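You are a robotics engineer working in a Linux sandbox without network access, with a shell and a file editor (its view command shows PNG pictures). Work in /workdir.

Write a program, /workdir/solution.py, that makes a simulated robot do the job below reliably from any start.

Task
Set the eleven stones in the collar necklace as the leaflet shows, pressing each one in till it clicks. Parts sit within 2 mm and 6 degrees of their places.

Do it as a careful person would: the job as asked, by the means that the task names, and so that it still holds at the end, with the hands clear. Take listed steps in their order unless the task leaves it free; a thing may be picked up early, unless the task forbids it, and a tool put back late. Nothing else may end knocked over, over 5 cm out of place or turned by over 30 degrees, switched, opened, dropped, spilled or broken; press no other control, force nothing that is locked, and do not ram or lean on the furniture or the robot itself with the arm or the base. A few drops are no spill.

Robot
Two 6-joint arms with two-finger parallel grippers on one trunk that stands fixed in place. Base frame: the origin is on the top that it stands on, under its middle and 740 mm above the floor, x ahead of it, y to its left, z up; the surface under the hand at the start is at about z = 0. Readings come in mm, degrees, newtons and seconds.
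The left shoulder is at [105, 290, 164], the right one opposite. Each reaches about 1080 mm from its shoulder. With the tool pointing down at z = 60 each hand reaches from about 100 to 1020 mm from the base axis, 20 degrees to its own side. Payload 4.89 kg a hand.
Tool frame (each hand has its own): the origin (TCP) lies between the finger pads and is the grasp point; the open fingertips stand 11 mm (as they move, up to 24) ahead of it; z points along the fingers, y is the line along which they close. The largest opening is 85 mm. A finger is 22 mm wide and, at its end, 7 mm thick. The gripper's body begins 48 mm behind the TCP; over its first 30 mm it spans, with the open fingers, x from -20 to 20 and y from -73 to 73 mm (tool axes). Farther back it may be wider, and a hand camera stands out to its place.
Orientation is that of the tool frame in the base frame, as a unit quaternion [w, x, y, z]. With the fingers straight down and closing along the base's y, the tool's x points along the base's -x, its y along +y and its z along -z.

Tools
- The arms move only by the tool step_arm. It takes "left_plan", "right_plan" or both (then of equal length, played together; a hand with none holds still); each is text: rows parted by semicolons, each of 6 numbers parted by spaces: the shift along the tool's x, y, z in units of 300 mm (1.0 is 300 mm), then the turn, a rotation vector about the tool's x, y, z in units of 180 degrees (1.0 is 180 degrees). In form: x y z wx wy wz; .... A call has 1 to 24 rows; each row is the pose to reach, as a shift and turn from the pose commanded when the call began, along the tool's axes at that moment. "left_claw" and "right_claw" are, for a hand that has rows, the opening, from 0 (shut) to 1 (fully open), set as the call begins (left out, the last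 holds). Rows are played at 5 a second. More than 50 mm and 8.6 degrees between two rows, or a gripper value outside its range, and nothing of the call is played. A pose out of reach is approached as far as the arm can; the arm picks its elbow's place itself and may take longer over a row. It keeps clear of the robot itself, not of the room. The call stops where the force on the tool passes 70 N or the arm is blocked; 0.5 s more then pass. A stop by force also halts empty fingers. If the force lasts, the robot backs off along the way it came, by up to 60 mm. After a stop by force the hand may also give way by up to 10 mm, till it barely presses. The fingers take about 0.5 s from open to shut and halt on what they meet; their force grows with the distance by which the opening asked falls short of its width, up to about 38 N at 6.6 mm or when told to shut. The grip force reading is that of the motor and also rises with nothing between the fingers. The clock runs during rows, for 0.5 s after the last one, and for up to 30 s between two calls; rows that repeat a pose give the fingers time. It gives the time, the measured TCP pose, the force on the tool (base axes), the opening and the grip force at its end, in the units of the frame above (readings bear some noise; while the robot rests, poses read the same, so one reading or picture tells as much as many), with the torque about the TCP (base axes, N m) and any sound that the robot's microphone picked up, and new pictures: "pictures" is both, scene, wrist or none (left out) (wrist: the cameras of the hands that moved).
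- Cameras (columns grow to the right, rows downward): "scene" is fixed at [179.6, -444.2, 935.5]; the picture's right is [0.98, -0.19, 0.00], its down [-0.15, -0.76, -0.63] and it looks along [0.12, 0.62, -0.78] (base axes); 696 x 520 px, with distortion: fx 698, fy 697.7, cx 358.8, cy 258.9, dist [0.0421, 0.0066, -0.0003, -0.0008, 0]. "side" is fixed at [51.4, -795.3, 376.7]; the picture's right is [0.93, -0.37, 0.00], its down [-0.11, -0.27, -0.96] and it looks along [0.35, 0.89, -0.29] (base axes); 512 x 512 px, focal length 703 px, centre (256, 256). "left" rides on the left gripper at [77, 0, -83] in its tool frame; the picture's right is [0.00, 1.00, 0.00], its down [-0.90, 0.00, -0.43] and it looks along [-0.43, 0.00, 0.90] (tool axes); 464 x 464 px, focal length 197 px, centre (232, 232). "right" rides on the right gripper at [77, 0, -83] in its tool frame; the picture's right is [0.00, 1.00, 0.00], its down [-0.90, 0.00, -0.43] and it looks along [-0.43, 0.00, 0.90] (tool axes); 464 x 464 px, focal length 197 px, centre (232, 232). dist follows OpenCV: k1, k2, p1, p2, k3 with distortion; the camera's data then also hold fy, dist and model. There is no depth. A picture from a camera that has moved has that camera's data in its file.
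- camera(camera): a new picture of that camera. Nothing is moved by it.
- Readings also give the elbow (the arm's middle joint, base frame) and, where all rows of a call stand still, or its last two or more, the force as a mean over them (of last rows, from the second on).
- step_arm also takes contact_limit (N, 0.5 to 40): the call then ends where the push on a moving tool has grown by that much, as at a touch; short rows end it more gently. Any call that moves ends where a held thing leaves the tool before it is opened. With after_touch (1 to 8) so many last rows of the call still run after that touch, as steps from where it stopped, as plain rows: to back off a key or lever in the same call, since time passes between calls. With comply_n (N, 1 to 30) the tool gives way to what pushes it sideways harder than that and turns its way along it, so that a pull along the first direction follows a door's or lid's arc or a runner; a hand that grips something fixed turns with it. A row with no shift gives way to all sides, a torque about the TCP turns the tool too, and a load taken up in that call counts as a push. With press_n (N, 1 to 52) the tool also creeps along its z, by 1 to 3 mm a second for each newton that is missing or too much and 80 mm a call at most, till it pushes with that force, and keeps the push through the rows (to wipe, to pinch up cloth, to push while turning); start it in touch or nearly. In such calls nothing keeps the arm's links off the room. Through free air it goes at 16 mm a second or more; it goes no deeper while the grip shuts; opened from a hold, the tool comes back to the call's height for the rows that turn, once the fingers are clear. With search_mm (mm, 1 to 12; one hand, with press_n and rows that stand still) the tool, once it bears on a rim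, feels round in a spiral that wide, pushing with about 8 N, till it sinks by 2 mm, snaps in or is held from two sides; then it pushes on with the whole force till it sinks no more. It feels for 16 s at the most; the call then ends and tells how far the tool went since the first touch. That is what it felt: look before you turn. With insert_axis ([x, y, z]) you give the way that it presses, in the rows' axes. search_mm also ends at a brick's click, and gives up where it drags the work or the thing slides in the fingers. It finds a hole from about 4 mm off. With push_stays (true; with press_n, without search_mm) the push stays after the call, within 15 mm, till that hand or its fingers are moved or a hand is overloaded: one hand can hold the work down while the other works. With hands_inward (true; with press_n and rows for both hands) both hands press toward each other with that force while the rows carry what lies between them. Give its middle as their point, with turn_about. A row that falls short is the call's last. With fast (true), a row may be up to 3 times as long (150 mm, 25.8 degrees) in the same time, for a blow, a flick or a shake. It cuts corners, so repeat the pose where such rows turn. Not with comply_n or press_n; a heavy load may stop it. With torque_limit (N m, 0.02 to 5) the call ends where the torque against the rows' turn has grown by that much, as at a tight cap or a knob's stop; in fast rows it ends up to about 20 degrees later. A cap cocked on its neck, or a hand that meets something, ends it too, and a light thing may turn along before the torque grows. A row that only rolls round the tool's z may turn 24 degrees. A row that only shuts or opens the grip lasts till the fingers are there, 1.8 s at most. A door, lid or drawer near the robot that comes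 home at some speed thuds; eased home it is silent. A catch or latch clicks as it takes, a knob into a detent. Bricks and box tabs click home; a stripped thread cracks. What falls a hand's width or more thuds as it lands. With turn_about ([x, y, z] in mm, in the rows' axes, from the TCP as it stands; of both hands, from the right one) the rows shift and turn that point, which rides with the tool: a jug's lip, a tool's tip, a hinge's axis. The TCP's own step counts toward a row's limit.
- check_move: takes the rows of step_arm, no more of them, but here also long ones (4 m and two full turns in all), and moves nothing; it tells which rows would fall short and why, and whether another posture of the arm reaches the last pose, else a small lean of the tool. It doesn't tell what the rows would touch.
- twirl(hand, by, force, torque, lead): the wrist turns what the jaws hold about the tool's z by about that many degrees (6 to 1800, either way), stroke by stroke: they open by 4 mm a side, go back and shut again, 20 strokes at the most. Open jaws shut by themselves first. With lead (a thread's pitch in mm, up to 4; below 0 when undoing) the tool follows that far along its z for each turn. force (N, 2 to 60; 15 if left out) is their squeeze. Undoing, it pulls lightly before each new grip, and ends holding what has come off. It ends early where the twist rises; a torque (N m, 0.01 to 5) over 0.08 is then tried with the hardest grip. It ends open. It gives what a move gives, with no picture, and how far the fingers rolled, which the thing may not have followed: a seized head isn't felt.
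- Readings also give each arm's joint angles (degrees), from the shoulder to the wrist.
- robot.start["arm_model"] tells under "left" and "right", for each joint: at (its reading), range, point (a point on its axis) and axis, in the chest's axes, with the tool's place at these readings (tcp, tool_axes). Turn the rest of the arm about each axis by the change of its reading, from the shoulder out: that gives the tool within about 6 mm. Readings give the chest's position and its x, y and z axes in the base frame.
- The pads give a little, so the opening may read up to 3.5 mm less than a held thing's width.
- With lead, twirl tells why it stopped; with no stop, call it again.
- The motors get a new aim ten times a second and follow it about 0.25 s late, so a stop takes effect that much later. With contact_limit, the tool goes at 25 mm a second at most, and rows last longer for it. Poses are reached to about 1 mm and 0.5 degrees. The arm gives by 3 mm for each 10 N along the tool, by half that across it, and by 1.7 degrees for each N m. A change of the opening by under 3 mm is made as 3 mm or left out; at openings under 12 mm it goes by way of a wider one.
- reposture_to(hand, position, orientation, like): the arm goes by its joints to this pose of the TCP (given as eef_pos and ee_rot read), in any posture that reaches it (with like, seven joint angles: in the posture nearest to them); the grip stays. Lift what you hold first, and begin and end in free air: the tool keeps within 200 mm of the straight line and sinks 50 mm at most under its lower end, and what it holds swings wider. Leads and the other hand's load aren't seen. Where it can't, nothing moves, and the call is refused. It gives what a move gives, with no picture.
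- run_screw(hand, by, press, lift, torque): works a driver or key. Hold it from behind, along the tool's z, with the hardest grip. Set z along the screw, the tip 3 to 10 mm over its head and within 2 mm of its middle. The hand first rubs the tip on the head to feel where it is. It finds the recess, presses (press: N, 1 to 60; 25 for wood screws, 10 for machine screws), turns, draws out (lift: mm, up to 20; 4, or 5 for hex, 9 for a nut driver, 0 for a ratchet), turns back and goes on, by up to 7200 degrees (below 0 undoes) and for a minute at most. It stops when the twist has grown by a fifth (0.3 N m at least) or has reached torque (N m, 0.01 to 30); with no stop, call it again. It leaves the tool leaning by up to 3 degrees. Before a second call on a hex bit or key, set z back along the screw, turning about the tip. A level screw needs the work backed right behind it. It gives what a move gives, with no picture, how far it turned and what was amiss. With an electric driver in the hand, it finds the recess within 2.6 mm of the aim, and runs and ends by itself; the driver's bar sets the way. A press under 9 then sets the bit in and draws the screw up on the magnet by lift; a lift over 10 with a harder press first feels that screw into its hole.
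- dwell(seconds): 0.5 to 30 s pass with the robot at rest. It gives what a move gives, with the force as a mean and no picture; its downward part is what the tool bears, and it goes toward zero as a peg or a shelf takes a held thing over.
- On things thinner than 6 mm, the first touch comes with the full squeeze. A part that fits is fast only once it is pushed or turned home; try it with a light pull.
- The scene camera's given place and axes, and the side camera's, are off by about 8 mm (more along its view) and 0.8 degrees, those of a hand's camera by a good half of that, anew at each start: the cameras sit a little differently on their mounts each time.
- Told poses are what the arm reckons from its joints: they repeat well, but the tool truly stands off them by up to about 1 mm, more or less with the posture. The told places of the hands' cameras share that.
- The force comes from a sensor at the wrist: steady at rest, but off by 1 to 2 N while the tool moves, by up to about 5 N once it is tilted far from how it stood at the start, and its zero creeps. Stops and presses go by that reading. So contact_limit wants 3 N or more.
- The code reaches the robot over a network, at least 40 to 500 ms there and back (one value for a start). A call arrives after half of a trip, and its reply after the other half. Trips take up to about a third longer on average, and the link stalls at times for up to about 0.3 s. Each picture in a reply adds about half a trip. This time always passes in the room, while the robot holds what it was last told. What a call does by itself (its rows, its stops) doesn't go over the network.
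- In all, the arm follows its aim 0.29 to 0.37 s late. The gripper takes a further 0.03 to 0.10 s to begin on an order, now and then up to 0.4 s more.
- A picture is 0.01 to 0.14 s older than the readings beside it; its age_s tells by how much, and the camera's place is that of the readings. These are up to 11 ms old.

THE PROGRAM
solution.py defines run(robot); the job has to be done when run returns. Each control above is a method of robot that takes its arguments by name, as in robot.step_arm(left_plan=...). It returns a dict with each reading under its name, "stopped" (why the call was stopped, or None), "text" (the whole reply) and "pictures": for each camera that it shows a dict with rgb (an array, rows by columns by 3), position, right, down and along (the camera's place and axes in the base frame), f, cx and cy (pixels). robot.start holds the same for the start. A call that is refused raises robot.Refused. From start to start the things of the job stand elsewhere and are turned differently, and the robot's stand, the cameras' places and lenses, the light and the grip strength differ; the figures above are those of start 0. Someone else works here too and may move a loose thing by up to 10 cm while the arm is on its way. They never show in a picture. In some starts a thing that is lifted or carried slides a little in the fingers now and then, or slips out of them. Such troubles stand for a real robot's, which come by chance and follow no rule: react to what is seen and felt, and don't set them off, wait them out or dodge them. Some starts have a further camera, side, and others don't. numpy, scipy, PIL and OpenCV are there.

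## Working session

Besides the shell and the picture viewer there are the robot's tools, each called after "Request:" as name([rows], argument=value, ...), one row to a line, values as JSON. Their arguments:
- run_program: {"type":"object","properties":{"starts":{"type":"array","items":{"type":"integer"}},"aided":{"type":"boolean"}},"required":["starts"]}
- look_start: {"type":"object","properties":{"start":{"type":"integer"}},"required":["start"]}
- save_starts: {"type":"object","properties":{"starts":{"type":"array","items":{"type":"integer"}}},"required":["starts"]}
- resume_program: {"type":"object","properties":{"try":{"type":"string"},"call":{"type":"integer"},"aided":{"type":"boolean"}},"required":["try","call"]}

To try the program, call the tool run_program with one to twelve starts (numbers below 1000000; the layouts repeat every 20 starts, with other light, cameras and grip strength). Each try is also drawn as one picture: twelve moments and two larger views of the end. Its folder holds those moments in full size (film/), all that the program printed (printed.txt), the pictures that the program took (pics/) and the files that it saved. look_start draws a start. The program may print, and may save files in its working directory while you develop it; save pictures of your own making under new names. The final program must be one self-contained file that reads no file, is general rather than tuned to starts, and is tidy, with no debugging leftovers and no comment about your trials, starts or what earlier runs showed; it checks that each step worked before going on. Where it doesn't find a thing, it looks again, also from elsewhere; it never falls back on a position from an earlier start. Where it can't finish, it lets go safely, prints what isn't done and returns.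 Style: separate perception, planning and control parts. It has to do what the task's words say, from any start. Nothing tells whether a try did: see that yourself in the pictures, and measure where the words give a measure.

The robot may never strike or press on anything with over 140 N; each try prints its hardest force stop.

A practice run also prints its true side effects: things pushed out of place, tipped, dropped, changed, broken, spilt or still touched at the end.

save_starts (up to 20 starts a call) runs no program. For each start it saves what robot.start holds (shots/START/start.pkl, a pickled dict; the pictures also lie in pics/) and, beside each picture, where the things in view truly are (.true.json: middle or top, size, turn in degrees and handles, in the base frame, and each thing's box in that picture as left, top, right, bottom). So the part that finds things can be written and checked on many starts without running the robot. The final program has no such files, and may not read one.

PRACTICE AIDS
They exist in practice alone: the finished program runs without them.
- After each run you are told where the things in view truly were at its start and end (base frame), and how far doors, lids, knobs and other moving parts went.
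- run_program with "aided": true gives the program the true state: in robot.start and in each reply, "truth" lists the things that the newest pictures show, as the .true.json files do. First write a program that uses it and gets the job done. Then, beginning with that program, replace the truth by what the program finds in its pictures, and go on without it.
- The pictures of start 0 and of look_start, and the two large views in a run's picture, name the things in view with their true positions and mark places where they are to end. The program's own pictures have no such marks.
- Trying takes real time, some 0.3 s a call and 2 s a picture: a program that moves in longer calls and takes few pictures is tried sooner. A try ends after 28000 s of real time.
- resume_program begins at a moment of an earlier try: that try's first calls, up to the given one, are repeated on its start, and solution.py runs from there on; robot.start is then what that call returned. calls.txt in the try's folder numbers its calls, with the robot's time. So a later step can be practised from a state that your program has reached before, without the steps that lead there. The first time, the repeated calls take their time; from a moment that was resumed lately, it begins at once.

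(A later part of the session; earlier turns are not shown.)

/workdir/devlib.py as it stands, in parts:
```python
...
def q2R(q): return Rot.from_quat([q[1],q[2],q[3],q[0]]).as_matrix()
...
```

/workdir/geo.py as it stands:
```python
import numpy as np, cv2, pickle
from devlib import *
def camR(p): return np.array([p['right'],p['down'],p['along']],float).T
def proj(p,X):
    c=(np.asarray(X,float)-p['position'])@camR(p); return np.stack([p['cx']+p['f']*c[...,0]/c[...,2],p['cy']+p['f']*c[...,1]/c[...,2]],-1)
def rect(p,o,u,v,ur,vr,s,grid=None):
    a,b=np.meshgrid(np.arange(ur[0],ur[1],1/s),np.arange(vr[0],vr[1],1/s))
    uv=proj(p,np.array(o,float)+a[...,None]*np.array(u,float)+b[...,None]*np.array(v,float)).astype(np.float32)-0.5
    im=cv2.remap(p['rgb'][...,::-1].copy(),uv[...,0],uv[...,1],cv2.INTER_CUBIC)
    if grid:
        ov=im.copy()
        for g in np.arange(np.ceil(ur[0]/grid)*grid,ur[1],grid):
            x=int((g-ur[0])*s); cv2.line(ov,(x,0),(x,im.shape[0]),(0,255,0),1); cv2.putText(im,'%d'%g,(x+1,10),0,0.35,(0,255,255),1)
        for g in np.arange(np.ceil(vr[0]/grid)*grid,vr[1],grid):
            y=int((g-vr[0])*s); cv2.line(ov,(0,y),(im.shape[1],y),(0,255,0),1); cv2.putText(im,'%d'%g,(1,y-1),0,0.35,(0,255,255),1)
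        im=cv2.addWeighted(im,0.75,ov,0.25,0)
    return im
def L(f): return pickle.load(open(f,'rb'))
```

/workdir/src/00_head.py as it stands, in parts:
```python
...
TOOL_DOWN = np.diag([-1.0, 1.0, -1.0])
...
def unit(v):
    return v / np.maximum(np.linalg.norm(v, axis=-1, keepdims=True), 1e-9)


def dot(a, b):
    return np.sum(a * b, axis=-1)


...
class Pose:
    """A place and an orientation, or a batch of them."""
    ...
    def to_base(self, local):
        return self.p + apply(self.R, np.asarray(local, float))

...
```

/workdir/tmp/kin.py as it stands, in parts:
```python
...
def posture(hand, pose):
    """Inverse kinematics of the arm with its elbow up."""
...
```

Request:
run_program(starts=[0], aided=true)

```text
start 0: the program ran to its end; ended at 127 s after 423 calls; force stops 0; side effects: none; picture: runs/008_start0/film.png
truly, at the start (base frame, mm): carnelian stone middle [265.0, 20.0, 21.0], turned 11.0 degrees; turquoise stone middle [278.0, -15.0, 21.0], turned -178.0 degrees; turquoise stone middle [195.0, 271.0, 9.0], turned -21.0 degrees; moonstone stone middle [236.0, -64.0, 20.0], turned 11.0 degrees; moonstone stone middle [319.0, -274.0, 8.0], turned 91.0 degrees; lapis stone middle [221.0, -225.0, 8.0], turned -29.0 degrees; lapis stone middle [282.0, 316.0, 8.0], turned -173.0 degrees; amber stone middle [382.0, 136.0, 20.0], turned -43.0 degrees; amber stone middle [207.0, 31.0, 8.0], turned -136.0 degrees; jade stone middle [263.0, 79.0, 20.0], turned -47.0 degrees; jade stone middle [436.0, 242.0, 20.0], turned 29.0 degrees; collar necklace leaflet middle [630.0, 84.0, 133.0], turned -90.0 degrees; setting board middle [355.0, 35.0, 10.0], turned -90.0 degrees; collar necklace middle [357.0, 35.0,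 16.0], turned -90.0 degrees
truly, at the end (base frame, mm): carnelian stone middle [265.0, 20.0, 21.0], turned 11.0 degrees; turquoise stone middle [278.0, -15.0, 21.0], turned -178.0 degrees; turquoise stone middle [195.0, 271.0, 9.0], turned -21.0 degrees; moonstone stone middle [236.0, -64.0, 20.0], turned 11.0 degrees; moonstone stone middle [319.0, -274.0, 8.0], turned 91.0 degrees; lapis stone middle [221.0, -225.0, 8.0], turned -29.0 degrees; lapis stone middle [282.0, 316.0, 8.0], turned -173.0 degrees; amber stone middle [382.0, 136.0, 20.0], turned -43.0 degrees; amber stone middle [207.0, 31.0, 8.0], turned -136.0 degrees; jade stone middle [263.0, 79.0, 20.0], turned -47.0 degrees; jade stone middle [436.0, 242.0, 20.0], turned 29.0 degrees; collar necklace middle [357.0, 35.0, 16.0], turned -90.0 degrees; setting board middle [355.0, 35.0, 10.0], turned -90.0 degrees; collar necklace leaflet middle [630.0, 84.0, 133.0], turned -90.0 degrees
 t 6.1 pos [349.3, -199.9, 119.5] err [-0.7  0.1 -0.5] [0.11 0.   0.  ] F [0.5, 0.5, 0.9] w 85.1 g 0.0 stop None J [15.5, -11.9, 0.0, 135.8, 123.9, 89.9, 15.5]
```

```bash
cd /workdir && cat > tmp/an.py <<'EOF'
exec(open('src/00_head.py').read()); exec(open('tmp/kin.py').read())
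import pickle,re,collections
from geo import L,q2R
for k in ('v3','v5','v7'):
    r=L(f'runs/004_start0/k_{k}.pkl'); print(posture('right',Pose(np.array(r['right_eef_pos']),q2R(r['right_ee_rot']))).q.round(1),r['right_joint angles'])
r=L(f'runs/004_start0/k_p1.pkl'); print(posture('left',Pose(np.array(r['left_eef_pos']),q2R(r['left_ee_rot']))).q.round(1),r['left_joint angles'])
out=L('runs/008_start0/chk.pkl')
why=[ 'ok' if 'every row' in t else re.search(r'\(row \d: ([^;]*)',t).group(1) for _,_,t in out]
print(collections.Counter(why)); why=np.array(why)
T=Pose(np.array([o[0] for o in out]),np.array([o[1] for o in out])); P=posture('right',T)
O=posture('left',Pose(np.array([420,290,400.]),TOOL_DOWN))
def segd(X,a,b):
    t=np.clip(dot(X-a,b-a)/dot(b-a,b-a),0,1); return np.linalg.norm(X-a-t[...,None]*(b-a),axis=-1)
G=np.stack([T.to_base([0,0,z]) for z in (-60,-100,-140,-180,-242)])
across=unit(P.shoulder-P.base)
f=dict(sh=segd(G,P.base,P.shoulder).min(0),up=segd(G,P.shoulder,P.elbow+68*across).min(0),cam=segd(T.to_base([83,0,-100]),P.base,P.shoulder),w1=segd(P.wrist_bend,P.base,P.shoulder),w1u=segd(P.wrist_bend,P.shoulder,P.elbow+68*across),bend=P.bend,roll=P.roll,
 post=segd(G,np.array([0,0,0.]),np.array([0,0,200.])).min(0),postw=segd(P.wrist_bend,np.array([0,0,0.]),np.array([0,0,400.])),oth=np.minimum(segd(G,O.shoulder,O.elbow-[0,68,0]).min(0),segd(P.wrist_bend,O.shoulder,O.elbow-[0,68,0])),q5=P.q[:,4])
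pickle.dump((f,why),open('tmp/f.pkl','wb'))
m=(f['bend']<163)&(abs(f['roll'])<172)
for w in set(why):
    s=(why==w)&m; print(w,s.sum())
    if w!='ok':
        idx=np.where(s)[0]; idx=idx[np.argsort(-np.minimum(f['sh'],f['up'])[idx])][:22]
        for i in idx: print('  ',i,T.p[i].round(),' '.join('%s %d'%(k,v[i]) for k,v in f.items()),re.findall(r'short: (row [\d, ]*).*short by ([\d.]*) mm and ([\d.]*)',out[i][2]))
    else: print({k:np.sort(v[s])[:6].round().tolist() for k,v in f.items()})
EOF
python3 tmp/an.py
```

```text
[ 50.4  19.2  80.4  88.5  98.8 -38.7] [50.3, 19.2, 0.0, 80.4, 88.5, 98.8, -38.8]
[ 51.6   3.3 112.8 125.6 101.6  50.9] [51.5, 3.3, 0.0, 112.8, 125.5, 101.6, 50.7]
[ 38.   -0.2 118.5 126.8  84.7 148.4] [37.9, -0.3, 0.0, 118.6, 126.8, 84.7, 148.3]
[  17.9   40.4  128.9  259.9   17.8 -179.3] [17.7, 9.7, 0.0, 126.0, 46.4, -17.6, 0.9]
Counter({'ok': 268, "the arm would meet the robot's body": 137, 'the arm would meet the other arm': 10, 'joint 6 at its end (1 is at the shoulder)': 4, 'joint 3 at its end (1 is at the shoulder)': 1})
the arm would meet the robot's body 85
   281 [135.  28.  97.] sh 462 up 441 cam 550 w1 413 w1u 341 bend 119 roll -168 post 66 postw 52 oth 214 q5 139 [('row 3 ', '101.0', '0.0')]
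   141 [ 296. -347.   22.] sh 208 up 208 cam 291 w1 147 w1u 135 bend 159 roll -165 post 455 postw 377 oth 623 q5 90 [('row 3 ', '11.0', '0.0')]
   21 [ 131. -259.   54.] sh 198 up 220 cam 123 w1 156 w1u 144 bend 158 roll -10 post 181 postw 272 oth 466 q5 139 [('row 3 ', '70.0', '0.0')]
   200 [ 289. -367.   21.] sh 194 up 194 cam 198 w1 136 w1u 126 bend 161 roll 78 post 467 postw 384 oth 632 q5 90 [('row 3 ', '28.0', '0.0')]
   255 [ 226. -286.   23.] sh 188 up 189 cam 268 w1 138 w1u 127 bend 161 roll -159 post 352 postw 305 oth 565 q5 95 [('row 3 ', '17.0', '0.0')]
   145 [ 264. -251.   48.] sh 185 up 185 cam 232 w1 151 w1u 139 bend 159 roll 105 post 376 postw 345 oth 589 q5 74 [('row 3 ', '4.0', '0.0')]
   76 [ 239. -297.   39.] sh 185 up 187 cam 114 w1 127 w1u 116 bend 162 roll 9 post 339 postw 296 oth 562 q5 100 [('row 3 ', '29.0', '0.0')]
   103 [ 182. -226.   39.] sh 184 up 184 cam 209 w1 142 w1u 130 bend 160 roll 95 post 290 postw 279 oth 523 q5 89 [('row 3 ', '17.0', '0.0')]
   96 [ 280. -348.   44.] sh 183 up 183 cam 174 w1 125 w1u 114 bend 162 roll 70 post 415 postw 339 oth 596 q5 94 [('row 3 ', '38.0', '0.0')]
   112 [ 229. -272.   46.] sh 182 up 182 cam 187 w1 148 w1u 137 bend 159 roll -93 post 355 postw 309 oth 571 q5 90 [('row 3 ', '8.0', '0.0')]
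   208 [ 174. -230.   22.] sh 176 up 176 cam 168 w1 126 w1u 115 bend 162 roll -80 post 288 postw 279 oth 524 q5 90 [('row 3 ', '37.0', '0.0')]
   30 [ 198. -249.   35.] sh 175 up 175 cam 98 w1 135 w1u 124 bend 161 roll -13 post 317 postw 290 oth 548 q5 90 [('row 3 ', '25.0', '0.0')]
   243 [ 269. -355.   23.] sh 174 up 174 cam 188 w1 125 w1u 114 bend 162 roll -96 post 445 postw 365 oth 618 q5 90 [('row 3 ', '42.0', '0.0')]
   184 [ 268. -355.   85.] sh 173 up 173 cam 96 w1 178 w1u 164 bend 155 roll -17 post 444 postw 364 oth 621 q5 90 [('row 3 ', '7.0', '0.0')]
   58 [ 216. -270.   46.] sh 171 up 171 cam 247 w1 142 w1u 131 bend 160 roll -155 post 346 postw 303 oth 569 q5 90 [('row 3 ', '17.0', '0.0')]
   250 [ 249. -321.   32.] sh 166 up 167 cam 92 w1 128 w1u 118 bend 162 roll -15 post 405 postw 337 oth 595 q5 90 [('row 3 ', '34.0', '0.0')]
   218 [ 239. -365.   57.] sh 166 up 170 cam 118 w1 141 w1u 130 bend 160 roll 49 post 404 postw 329 oth 590 q5 102 [('row 3 ', '19.0', '0.0')]
   53 [ 226. -292.   38.] sh 163 up 163 cam 95 w1 132 w1u 121 bend 161 roll 24 post 369 postw 315 oth 579 q5 89 [('row 3 ', '28.0', '0.0')]
   161 [ 248. -374.   69.] sh 162 up 162 cam 180 w1 235 w1u 215 bend 146 roll 72 post 481 postw 500 oth 712 q5 86 [('row 3 ', '11.0', '0.0')]
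   148 [ 152. -232.   98.] sh 162 up 162 cam 86 w1 186 w1u 171 bend 154 roll 1 post 276 postw 279 oth 521 q5 90 [('row 3 ', '15.0', '0.0')]
   49 [ 112. -247.   61.] sh 160 up 164 cam 82 w1 142 w1u 131 bend 160 roll -19 post 239 postw 287 oth 497 q5 102 [('row 3 ', '42.0', '0.0')]
   110 [ 227. -346.   31.] sh 158 up 158 cam 93 w1 171 w1u 158 bend 156 roll 26 post 435 postw 417 oth 663 q5 87 [('row 3 ', '9.0', '0.0')]
joint 6 at its end (1 is at the shoulder) 0
joint 3 at its end (1 is at the shoulder) 1
   414 [415. 328.  68.] sh 823 up 424 cam 865 w1 827 w1u 402 bend 0 roll 88 post 561 postw 583 oth 399 q5 61 [('row 3 ', '11.0', '0.0')]
ok 264
{'sh': [158.0, 160.0, 160.0, 160.0, 162.0, 162.0], 'up': [158.0, 160.0, 160.0, 160.0, 162.0, 163.0], 'cam': [106.0, 107.0, 110.0, 111.0, 123.0, 131.0], 'w1': [155.0, 155.0, 156.0, 159.0, 159.0, 160.0], 'w1u': [143.0, 143.0, 144.0, 147.0, 147.0, 148.0], 'bend': [38.0, 42.0, 46.0, 50.0, 55.0, 58.0], 'roll': [-167.0, -158.0, -156.0, -155.0, -154.0, -154.0], 'post': [79.0, 105.0, 117.0, 118.0, 118.0, 119.0], 'postw': [74.0, 78.0, 93.0, 98.0, 101.0, 101.0], 'oth': [123.0, 133.0, 144.0, 156.0, 173.0, 183.0], 'q5': [39.0, 43.0, 46.0, 47.0, 48.0, 49.0]}
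the arm would meet the other arm 10
   336 [397. 325. 103.] sh 806 up 489 cam 886 w1 729 w1u 392 bend 53 roll 162 post 512 postw 418 oth 324 q5 90 [('row 3 ', '123.0', '0.0')]
   410 [457. 278.  89.] sh 792 up 488 cam 770 w1 711 w1u 392 bend 58 roll -74 post 534 postw 441 oth 376 q5 90 [('row 3 ', '68.0', '0.0')]
   417 [227. 134.  71.] sh 611 up 488 cam 603 w1 640 w1u 392 bend 76 roll -46 post 270 postw 251 oth 111 q5 119 [('row 3 ', '19.0', '0.0')]
   335 [386. 282.  89.] sh 762 up 486 cam 685 w1 683 w1u 392 bend 66 roll 19 post 478 postw 385 oth 316 q5 90 [('row 3 ', '62.0', '0.0')]
   314 [202.  76.  67.] sh 539 up 486 cam 518 w1 525 w1u 386 bend 100 roll -42 post 187 postw 117 oth 86 q5 134 [('row 3 ', '60.0', '0.0')]
   405 [211. 206.  37.] sh 681 up 481 cam 721 w1 706 w1u 392 bend 60 roll 120 post 314 postw 315 oth 101 q5 113 [('row 3 ', '39.0', '0.0')]
   365 [212. 223.  83.] sh 662 up 476 cam 579 w1 574 w1u 391 bend 90 roll -2 post 263 postw 163 oth 21 q5 137 [('row 3 ', '104.0', '0.0')]
   380 [351. 288.  55.] sh 743 up 469 cam 685 w1 644 w1u 392 bend 76 roll -38 post 370 postw 272 oth 105 q5 136 [('row 3 ', '69.0', '0.0')]
   401 [250. 244.  58.] sh 729 up 445 cam 703 w1 771 w1u 392 bend 38 roll 66 post 370 postw 384 oth 152 q5 116 [('row 3 ', '26.0', '0.0')]
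   390 [299. 280.  25.] sh 653 up 416 cam 730 w1 568 w1u 391 bend 91 roll 78 post 267 postw 182 oth 60 q5 135 [('row 3 ', '73.0', '0.0')]
```

```bash
cd /workdir && ls && cat src/00_head.py && cat devlib.py && cat geo.py && cat tmp/kin.py
```

```text
ba1.py
devlib.py
e1.py
e2.py
e3.py
e4.py
e5.py
geo.py
m1.py
m2.py
mont.py
pics
runs
shots
solution.py
src
start0
tmp
"""Set the eleven stones in the collar necklace, in the order of its leaflet.

Perception  finds the board, leaflet, collar and stones with the hand cameras,
            which it first calibrates on the holes of the board's two rests.
Planning    chooses views, grasps, regrasps and routes that keep clear of all that.
Control     carries them out, and checks each step by force, width, sound and sight.

Lengths are in mm, angles in degrees and forces in N, all in the robot's base frame.
"""
from dataclasses import dataclass, field, replace
from itertools import product

import cv2
import numpy as np
from scipy import ndimage, optimize
from scipy.spatial.transform import Rotation

# ======================================================================================
# The kit and the robot
# ======================================================================================


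@dataclass(frozen=True)
class Kind:
    """A sort of stone: a gem in a round gold cup, with a stud under the cup."""
    name: str
    radius: float
    seat: tuple  # its seat on the collar's left half, from the board's middle
    colour: tuple

    @property
    def gem_radius(self):
        return self.radius - 1.2

    @property
    def gem_height(self):
        return 0.2 * self.radius + 2.6

    @property
    def seats(self):
        x, y = self.seat
        return [(x, y), (x, -y)] if y else [(x, y)]


# In the order of the leaflet's steps: from the middle of the collar to its ends.
KINDS = (
    Kind("carnelian", 14.0, (-66.05, 0.0), (175, 40, 45)),
    Kind("turquoise", 12.0, (-58.15, 34.2), (50, 160, 160)),
    Kind("moonstone", 11.0, (-38.7, 59.4), (225, 225, 230)),
    Kind("lapis", 10.0, (-12.7, 74.1), (55, 75, 185)),
    Kind("amber", 9.0, (14.85, 78.1), (215, 120, 35)),
    Kind("jade", 8.0, (40.2, 73.0), (65, 155, 75)),
)
CUP_HALF = 4.0  # a stone's place is the middle of its cup
STUD_LENGTH, STUD_RADIUS = 3.8, 2.4

BOARD_HALF, BOARD_TOP = (120.0, 255.0), 12.0
REST_MIDDLES, REST_HALF, REST_TOP = ((-12.0, 187.5), (-12.0, -187.5)), (84.0, 53.0), 19.0
REST_HOLES = np.array([(x, y) for y in (-215.0, -160.0, 160.0, 215.0) for x in (-70.0, -12.0, 46.0)])
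PINS = ((-45, 0), (-64, 59), (-64, -59), (31, 89.5), (31, -89.5), (61, 47), (61, -47), (74, 60), (74, -60))
PIN_RADIUS, PIN_TOP = 2.4, 19.0
PLATE_TOP, SEAT_TOP, SEAT_BRIM = 14.5, 18.2, 0.7
LEAFLET_HALF, LEAFLET_TOP, LEAFLET_LEAN = 210.0, 265.0, 30.0

SIDE = {"left": 1, "right": -1}
FULL_OPENING = 85.0
PAD_HALF, PAD_THICKNESS = 11.0, 7.0
ARM_GIVE = 0.37  # mm for each N along the tool
CAMERA_PLACE = np.array([77.0, 0.0, -83.0])
CAMERA_AXES = Rotation.from_matrix([[0, -0.9019, -0.4319], [1, 0, 0], [0, -0.4319, 0.9019]]).as_matrix()
UP = np.array([0.0, 0.0, 1.0])
TOOL_DOWN = np.diag([-1.0, 1.0, -1.0])


def fingertip(opening):
    """How far the fingertips stand ahead of the TCP at this opening."""
    return np.sqrt(57.15 ** 2 - (opening / 2 - 5.8) ** 2) - 32.8


# ======================================================================================
# Geometry
# ======================================================================================


def unit(v):
    return v / np.maximum(np.linalg.norm(v, axis=-1, keepdims=True), 1e-9)


def dot(a, b):
    return np.sum(a * b, axis=-1)


def angle_between(a, b):
    return np.degrees(np.arccos(np.clip(dot(unit(a), unit(b)), -1, 1)))


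def turn(axis, degrees):
    """Rotation matrices about unit axes; both arguments may be batches."""
    vector = np.asarray(axis, float) * np.radians(degrees)[..., None]
    return Rotation.from_rotvec(vector.reshape(-1, 3)).as_matrix().reshape(vector.shape + (3,))


def swing(a, b):
    """The smallest rotations that take the directions a to the directions b."""
    return turn(unit(np.cross(a, b)), angle_between(a, b))


def apply(rotation, v):
    return np.einsum("...ij,...j->...i", rotation, v)


def transposed(rotation):
    return np.swapaxes(rotation, -1, -2)


def rotation_size(rotation):
    return np.degrees(np.arccos(np.clip((np.einsum("...ii->...", rotation) - 1) / 2, -1, 1)))


def heading(degrees):
    a = np.radians(degrees)
    return np.stack([np.cos(a), np.sin(a), np.zeros_like(a)], axis=-1)


def tool_turned(yaw, pitch=0.0):
    """The tool pointing down, pitched about its closing line and then yawed."""
    return turn(UP, yaw) @ turn([0, 1, 0], pitch) @ TOOL_DOWN


@dataclass
class Pose:
    """A place and an orientation, or a batch of them."""
    p: np.ndarray
    R: np.ndarray

    def __getitem__(self, index):
        return Pose(self.p[index], self.R[index])

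    def shifted(self, by):
        return Pose(self.p + by, self.R)

    def to_base(self, local):
        return self.p + apply(self.R, np.asarray(local, float))

    def to_local(self, point):
        return apply(transposed(self.R), point - self.p)

    @staticmethod
    def flat(x, y, yaw, z=0.0):
        return Pose(np.array([x, y, z], float), turn(UP, yaw))

    @staticmethod
    def batch(poses):
        return Pose(np.array([q.p for q in poses]), np.array([q.R for q in poses]))

    @property
    def yaw(self):
        return np.degrees(np.arctan2(self.R[1, 0], self.R[0, 0]))


def at_height(xy, z):
    xy = np.asarray(xy, float)
    return np.concatenate([xy[..., :2], np.broadcast_to(z, xy.shape[:-1])[..., None]], axis=-1)


@dataclass(eq=False)
class Stone:
    kind: Kind
    centre: np.ndarray
    axis: np.ndarray  # from the stud to the gem
    score: float = 0.0
    is_set: bool = False
    failures: int = 0

    @property
    def tilt(self):
        return float(angle_between(self.axis, UP))


@dataclass
class Scene:
    """What is known of the things on the table."""
    board: Pose = None
    collar: Pose = None
    leaflet: Pose = None  # the middle of its lower edge, with x pointing to its back
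    stones: list = field(default_factory=list)

    def seat(self, local):
        return self.collar.to_base(at_height(local, SEAT_TOP))


import numpy as np, cv2, json, pickle, time
from scipy.spatial.transform import Rotation as Rot
DOWN=np.array([[-1.,0,0],[0,1,0],[0,0,-1]])
def Rz(a): return Rot.from_euler('z',a,degrees=True).as_matrix()
def Ry(a): return Rot.from_euler('y',a,degrees=True).as_matrix()
def Rx(a): return Rot.from_euler('x',a,degrees=True).as_matrix()
def q2R(q): return Rot.from_quat([q[1],q[2],q[3],q[0]]).as_matrix()
class Dev:
    def __init__(s,robot):
        s.r=robot; s.last=robot.start; s.n=0; s.log=[]
        s.cmd={h:s.pose(h) for h in ('left','right')}
    def pose(s,h): return np.array(s.last[h+'_eef_pos'],float), q2R(s.last[h+'_ee_rot'])
    def rows(s,h,poses):
        p0,R0=s.cmd[h]; out=[]
        for p,R in poses:
            d=R0.T@(p-p0)/300; w=Rot.from_matrix(R0.T@R).as_rotvec()/np.pi
            out.append(' '.join('%.6f'%v for v in (*d,*w)))
        return ';'.join(out)
    def call(s,h,poses,claw=None,**kw):
        a={h+'_plan':s.rows(h,poses)}
        if claw is not None: a[h+'_claw']=float(claw)/85
        s.last=s.r.step_arm(**a,**kw)
        if s.last['stopped'] or 'press_n' in kw or 'comply_n' in kw:
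            s.cmd[h]=s.pose(h)
        else: s.cmd[h]=poses[-1]
        return s.last
    def move(s,h,p,R=None,step=40,astep=8,hold=0,pictures=None,**kw):
        p=np.array(p,float); p0,R0=s.cmd[h]; R=R0 if R is None else R
        w=Rot.from_matrix(R0.T@R).as_rotvec()
        n=max(1,int(np.ceil(max(np.linalg.norm(p-p0)/step,np.degrees(np.linalg.norm(w))/astep))))
        poses=[(p0+(p-p0)*i/n,R0@Rot.from_rotvec(w*i/n).as_matrix()) for i in range(1,n+1)]+[(p,R)]*hold
        while poses:
            k=dict(kw)
            if len(poses)<=24 and pictures: k['pictures']=pictures
            r=s.call(h,poses[:24],**k); poses=poses[24:]
            if r['stopped']: break
        return r
    def show(s,h,tag=''):
        r=s.last; p,R=s.pose(h)
        print(tag,'t',r['t'],'pos',r[h+'_eef_pos'],'err',np.round(p-s.cmd[h][0],2),np.round(np.degrees(Rot.from_matrix(R@s.cmd[h][1].T).as_rotvec()),2),'F',r[h+'_ft_force'],'w',r[h+'_gripper_width'],'g',r[h+'_grasp_force'],'stop',r['stopped'],'J',r[h+'_joint angles'])
    def keep(s,tag):
        pickle.dump(s.last,open(f'k_{tag}.pkl','wb'))
def make(body):
    open('solution.py','w').write(open('devlib.py').read().split('def make(')[0]+body)
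import numpy as np, cv2, pickle
from devlib import *
def camR(p): return np.array([p['right'],p['down'],p['along']],float).T
def proj(p,X):
    c=(np.asarray(X,float)-p['position'])@camR(p); return np.stack([p['cx']+p['f']*c[...,0]/c[...,2],p['cy']+p['f']*c[...,1]/c[...,2]],-1)
def rect(p,o,u,v,ur,vr,s,grid=None):
    a,b=np.meshgrid(np.arange(ur[0],ur[1],1/s),np.arange(vr[0],vr[1],1/s))
    uv=proj(p,np.array(o,float)+a[...,None]*np.array(u,float)+b[...,None]*np.array(v,float)).astype(np.float32)-0.5
    im=cv2.remap(p['rgb'][...,::-1].copy(),uv[...,0],uv[...,1],cv2.INTER_CUBIC)
    if grid:
        ov=im.copy()
        for g in np.arange(np.ceil(ur[0]/grid)*grid,ur[1],grid):
            x=int((g-ur[0])*s); cv2.line(ov,(x,0),(x,im.shape[0]),(0,255,0),1); cv2.putText(im,'%d'%g,(x+1,10),0,0.35,(0,255,255),1)
        for g in np.arange(np.ceil(vr[0]/grid)*grid,vr[1],grid):
            y=int((g-vr[0])*s); cv2.line(ov,(0,y),(im.shape[1],y),(0,255,0),1); cv2.putText(im,'%d'%g,(1,y-1),0,0.35,(0,255,255),1)
        im=cv2.addWeighted(im,0.75,ov,0.25,0)
    return im
def L(f): return pickle.load(open(f,'rb'))
@dataclass
class Posture:
    """Where an arm's joints lie for a batch of tool poses."""
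    bend: np.ndarray
    roll: np.ndarray
    base: np.ndarray
    shoulder: np.ndarray
    elbow: np.ndarray
    forearm_end: np.ndarray
    wrist_bend: np.ndarray
    wrist: np.ndarray
    q: np.ndarray = None


def posture(hand, pose):
    """Inverse kinematics of the arm with its elbow up."""
    mirror = np.array([1.0, -SIDE[hand], 1.0])
    axes = mirror[:, None] * pose.R * mirror
    base = np.array([60.0, -420.0, 164.0])
    wrist = pose.p * mirror - 242.0 * axes[..., 2] - base
    radial = np.sqrt(np.maximum(wrist[..., 0] ** 2 + wrist[..., 1] ** 2 - 133.0 ** 2, 1.0))
    swivel = np.degrees(np.arctan2(wrist[..., 1], wrist[..., 0]) - np.arctan2(133.0, radial))
    out, across = heading(swivel), heading(swivel + 90)
    link = unit(np.cross(axes[..., 2], across))
    wrist_bend = wrist - 100.0 * link
    r, h = dot(wrist_bend, out), wrist_bend[..., 2]
    bend = np.arccos(np.clip((r * r + h * h - 425.0 ** 2 - 392.0 ** 2) / (2 * 425.0 * 392.0), -1, 1))
    lean = np.arctan2(r, h) - np.arctan2(392.0 * np.sin(bend), 425.0 + 392.0 * np.cos(bend))
    elbow = 425.0 * (np.sin(lean)[..., None] * out + np.cos(lean)[..., None] * UP)
    roll = np.degrees(np.arctan2(dot(link, axes[..., 1]), -dot(link, axes[..., 0])))
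    points = (0 * out, 138.0 * across, elbow + 70.0 * across, wrist_bend - 126.0 * across, wrist_bend, wrist)
    P= Posture(np.degrees(bend), roll, *((v + base) * mirror for v in points))
    P.q=np.stack([swivel,np.degrees(lean),np.degrees(bend),np.degrees(lean+bend+np.arctan2(link[...,2],dot(link,out))),angle_between(axes[...,2],across),roll],-1)
    return P
```

```bash
cd /workdir && cat ba1.py && cat mont.py && cat e4.py && cat shots/0/000_scene.true.json 2>/dev/null | head -50; ls shots/0 shots/0/pics
```

```text
from geo import *
from scipy.optimize import least_squares
D='runs/004_start0/'
NOM=np.array([[0,1,0],[-0.9019,0,-0.4319],[-0.4319,0,0.9019]]).T
NOM=Rot.from_matrix(NOM).as_matrix()
V=[]
for k in range(12):
    r=L(D+'k_v%d.pkl'%k); p=r['pictures']['right']
    R=Rot.from_matrix(camR(p)).as_matrix()@NOM.T
    V.append(dict(p=p,R=R,t=np.array(r['right_eef_pos'])))
    print(np.round(p['position']-V[-1]['t']-R@[77,0,-83],2), np.degrees(Rot.from_matrix(R@q2R(r['right_ee_rot']).T).as_rotvec()).round(2))
H=np.array([[355+x,35+y,19] for y in(-216,-160,160,216) for x in (-74,-15,44)],float)
def cam(v,q):
    R=v['R']@NOM@Rot.from_rotvec(q[3:6]).as_matrix()
    return dict(position=v['t']+v['R']@(np.array([77,0,-83])+q[:3]),right=R[:,0],down=R[:,1],along=R[:,2],f=197.4+q[6],cx=232+q[7],cy=232+q[8],rgb=v['p']['rgb'])
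def pr(c,X,q):
    uv=proj(c,X); d=(uv-232)/197.4
    return uv+197.4*d*q[9]*(d**2).sum(-1,keepdims=True)
def holes(c,H,win):
    out=[]
    for j,h in enumerate(H):
        uv=proj(c,h)
        if not(8<uv[0]<456 and 8<uv[1]<456): continue
        s=4; im=rect(c,h,[1,0,0],[0,1,0],(-win,win+.01),(-win,win+.01),s).astype(np.float32)[...,2]
        bg=np.median(im)
        if bg<100: continue
        b=cv2.GaussianBlur(im,(0,0),1.5*s); y,x=np.unravel_index(b.argmin(),b.shape)
        yy,xx=np.mgrid[:im.shape[0],:im.shape[1]]
        rr=np.hypot(xx-x,yy-y)/s
        ring=im[(rr>5.5)&(rr<8)]
        if ring.min()<0.75*bg or b.min()>0.75*bg or min(x,y,im.shape[0]-x,im.shape[0]-y)<5*s: continue
        w=np.clip((0.9*bg-im)/(0.25*bg),0,1)*(rr<5.5)
        X=h+[(w*xx).sum()/w.sum()/s-win,(w*yy).sum()/w.sum()/s-win,0]
        out.append((j,proj(c,X)))
    return out
for free in ([0,1,2,3,4,5],[0,1,2,3,4,5,6],[0,1,2,3,4,5,6,7,8],[0,1,2,3,4,5,6,7,8,9]):
  q=np.zeros(10)
  for it in range(3):
    obs=[holes(cam(v,q),H,20 if it==0 else 10) for v in V]
    def res(x):
        qq=np.zeros(10); qq[free]=x[:len(free)]; HH=x[len(free):].reshape(-1,3)
        return np.concatenate([(pr(cam(v,qq),HH[[j for j,_ in o]],qq)-np.array([u for _,u in o])).ravel() for v,o in zip(V,obs) if o])
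    s=least_squares(res,np.r_[q[free],H.ravel()],loss='soft_l1',f_scale=0.3)
    q[free]=s.x[:len(free)]; H=s.x[len(free):].reshape(-1,3)
  print([len(o) for o in obs],'rms',np.sqrt(np.mean(s.fun**2)).round(3),np.median(abs(s.fun)).round(3),q[:3].round(2),np.degrees(q[3:6]).round(2),q[6:].round(3)); print((H-[355,35,0]).round(2).T)
  pickle.dump((V,q,H),open('tmp/ba%d.pkl'%len(free),'wb'))
import sys,cv2,numpy as np
def mont(files,out,cols=3,scale=1.0,crop=None):
    ims=[]
    for f in files:
        im=cv2.imread(f) if isinstance(f,str) else f
        if crop: im=im[crop[1]:crop[3],crop[0]:crop[2]]
        im=cv2.resize(im,None,fx=scale,fy=scale,interpolation=cv2.INTER_CUBIC)
        if isinstance(f,str): cv2.putText(im,f.split('/')[-1][:-4],(4,16),0,0.5,(0,255,255),1)
        ims.append(im)
    H=max(i.shape[0] for i in ims);W=max(i.shape[1] for i in ims)
    ims=[cv2.copyMakeBorder(i,0,H-i.shape[0],0,W-i.shape[1],0) for i in ims]
    while len(ims)%cols: ims.append(ims[0]*0)
    cv2.imwrite(out,np.vstack([np.hstack(ims[k:k+cols]) for k in range(0,len(ims),cols)]))
if __name__=='__main__':
    crop=None;a=sys.argv[4:]
    if a[0].count(',')==3: crop=[int(v) for v in a[0].split(',')];a=a[1:]
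    mont(a,sys.argv[1],int(sys.argv[2]),float(sys.argv[3]),crop)
def run(robot):
    d=Dev(robot); h='right'
    d.move('left',[380,400,300],DOWN)
    d.move(h,[400,-96,300],DOWN)
    d.move(h,[350,-200,120],DOWN)
    def chk(p,R,tag):
        p=np.array(p,float); r=robot.check_move(right_plan=d.rows(h,[(p+[0,0,70],R),(p,R)]))
        print(tag,p,{k:v for k,v in r.items() if k not in('text','pictures','truth')})
    for p in ([204,-300,30],[189,-287,30],[195,271,30],[139,-57,30],[411,341,30]):
        for yaw in (0,90,-100):
            chk(p,Rz(yaw)@DOWN,'yaw%d'%yaw)
    for az in (0,45):
      for t in (15,30,45):
        chk([204,-300,30],Rz(az)@Ry(t)@DOWN,'az%d tilt%d'%(az,t))
        chk([204,-300,30],Rz(az)@Ry(t)@Rz(-180+30)@DOWN,'az%d tilt%d flip'%(az,t))
    d.move(h,[300,0,200],Ry(25)@DOWN,hold=2,pictures='wrist'); d.keep('a')
    d.move(h,[300,-120,200],Ry(35)@DOWN,hold=2,pictures='wrist'); d.keep('b')
    d.move(h,[400,150,300],Rz(60)@Ry(-20)@DOWN,hold=2,pictures='wrist'); d.keep('c')
    d.move('left',[380,400,300],Rz(0)@DOWN,hold=2,pictures='wrist'); d.keep('d')
shots/0:
pics
start.pkl

shots/0/pics:
000_left.json
000_left.png
000_left.true.json
000_right.json
000_right.png
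000_right.true.json
000_scene.json
000_scene.png
000_scene.true.json
000_side.json
000_side.png
000_side.true.json
```

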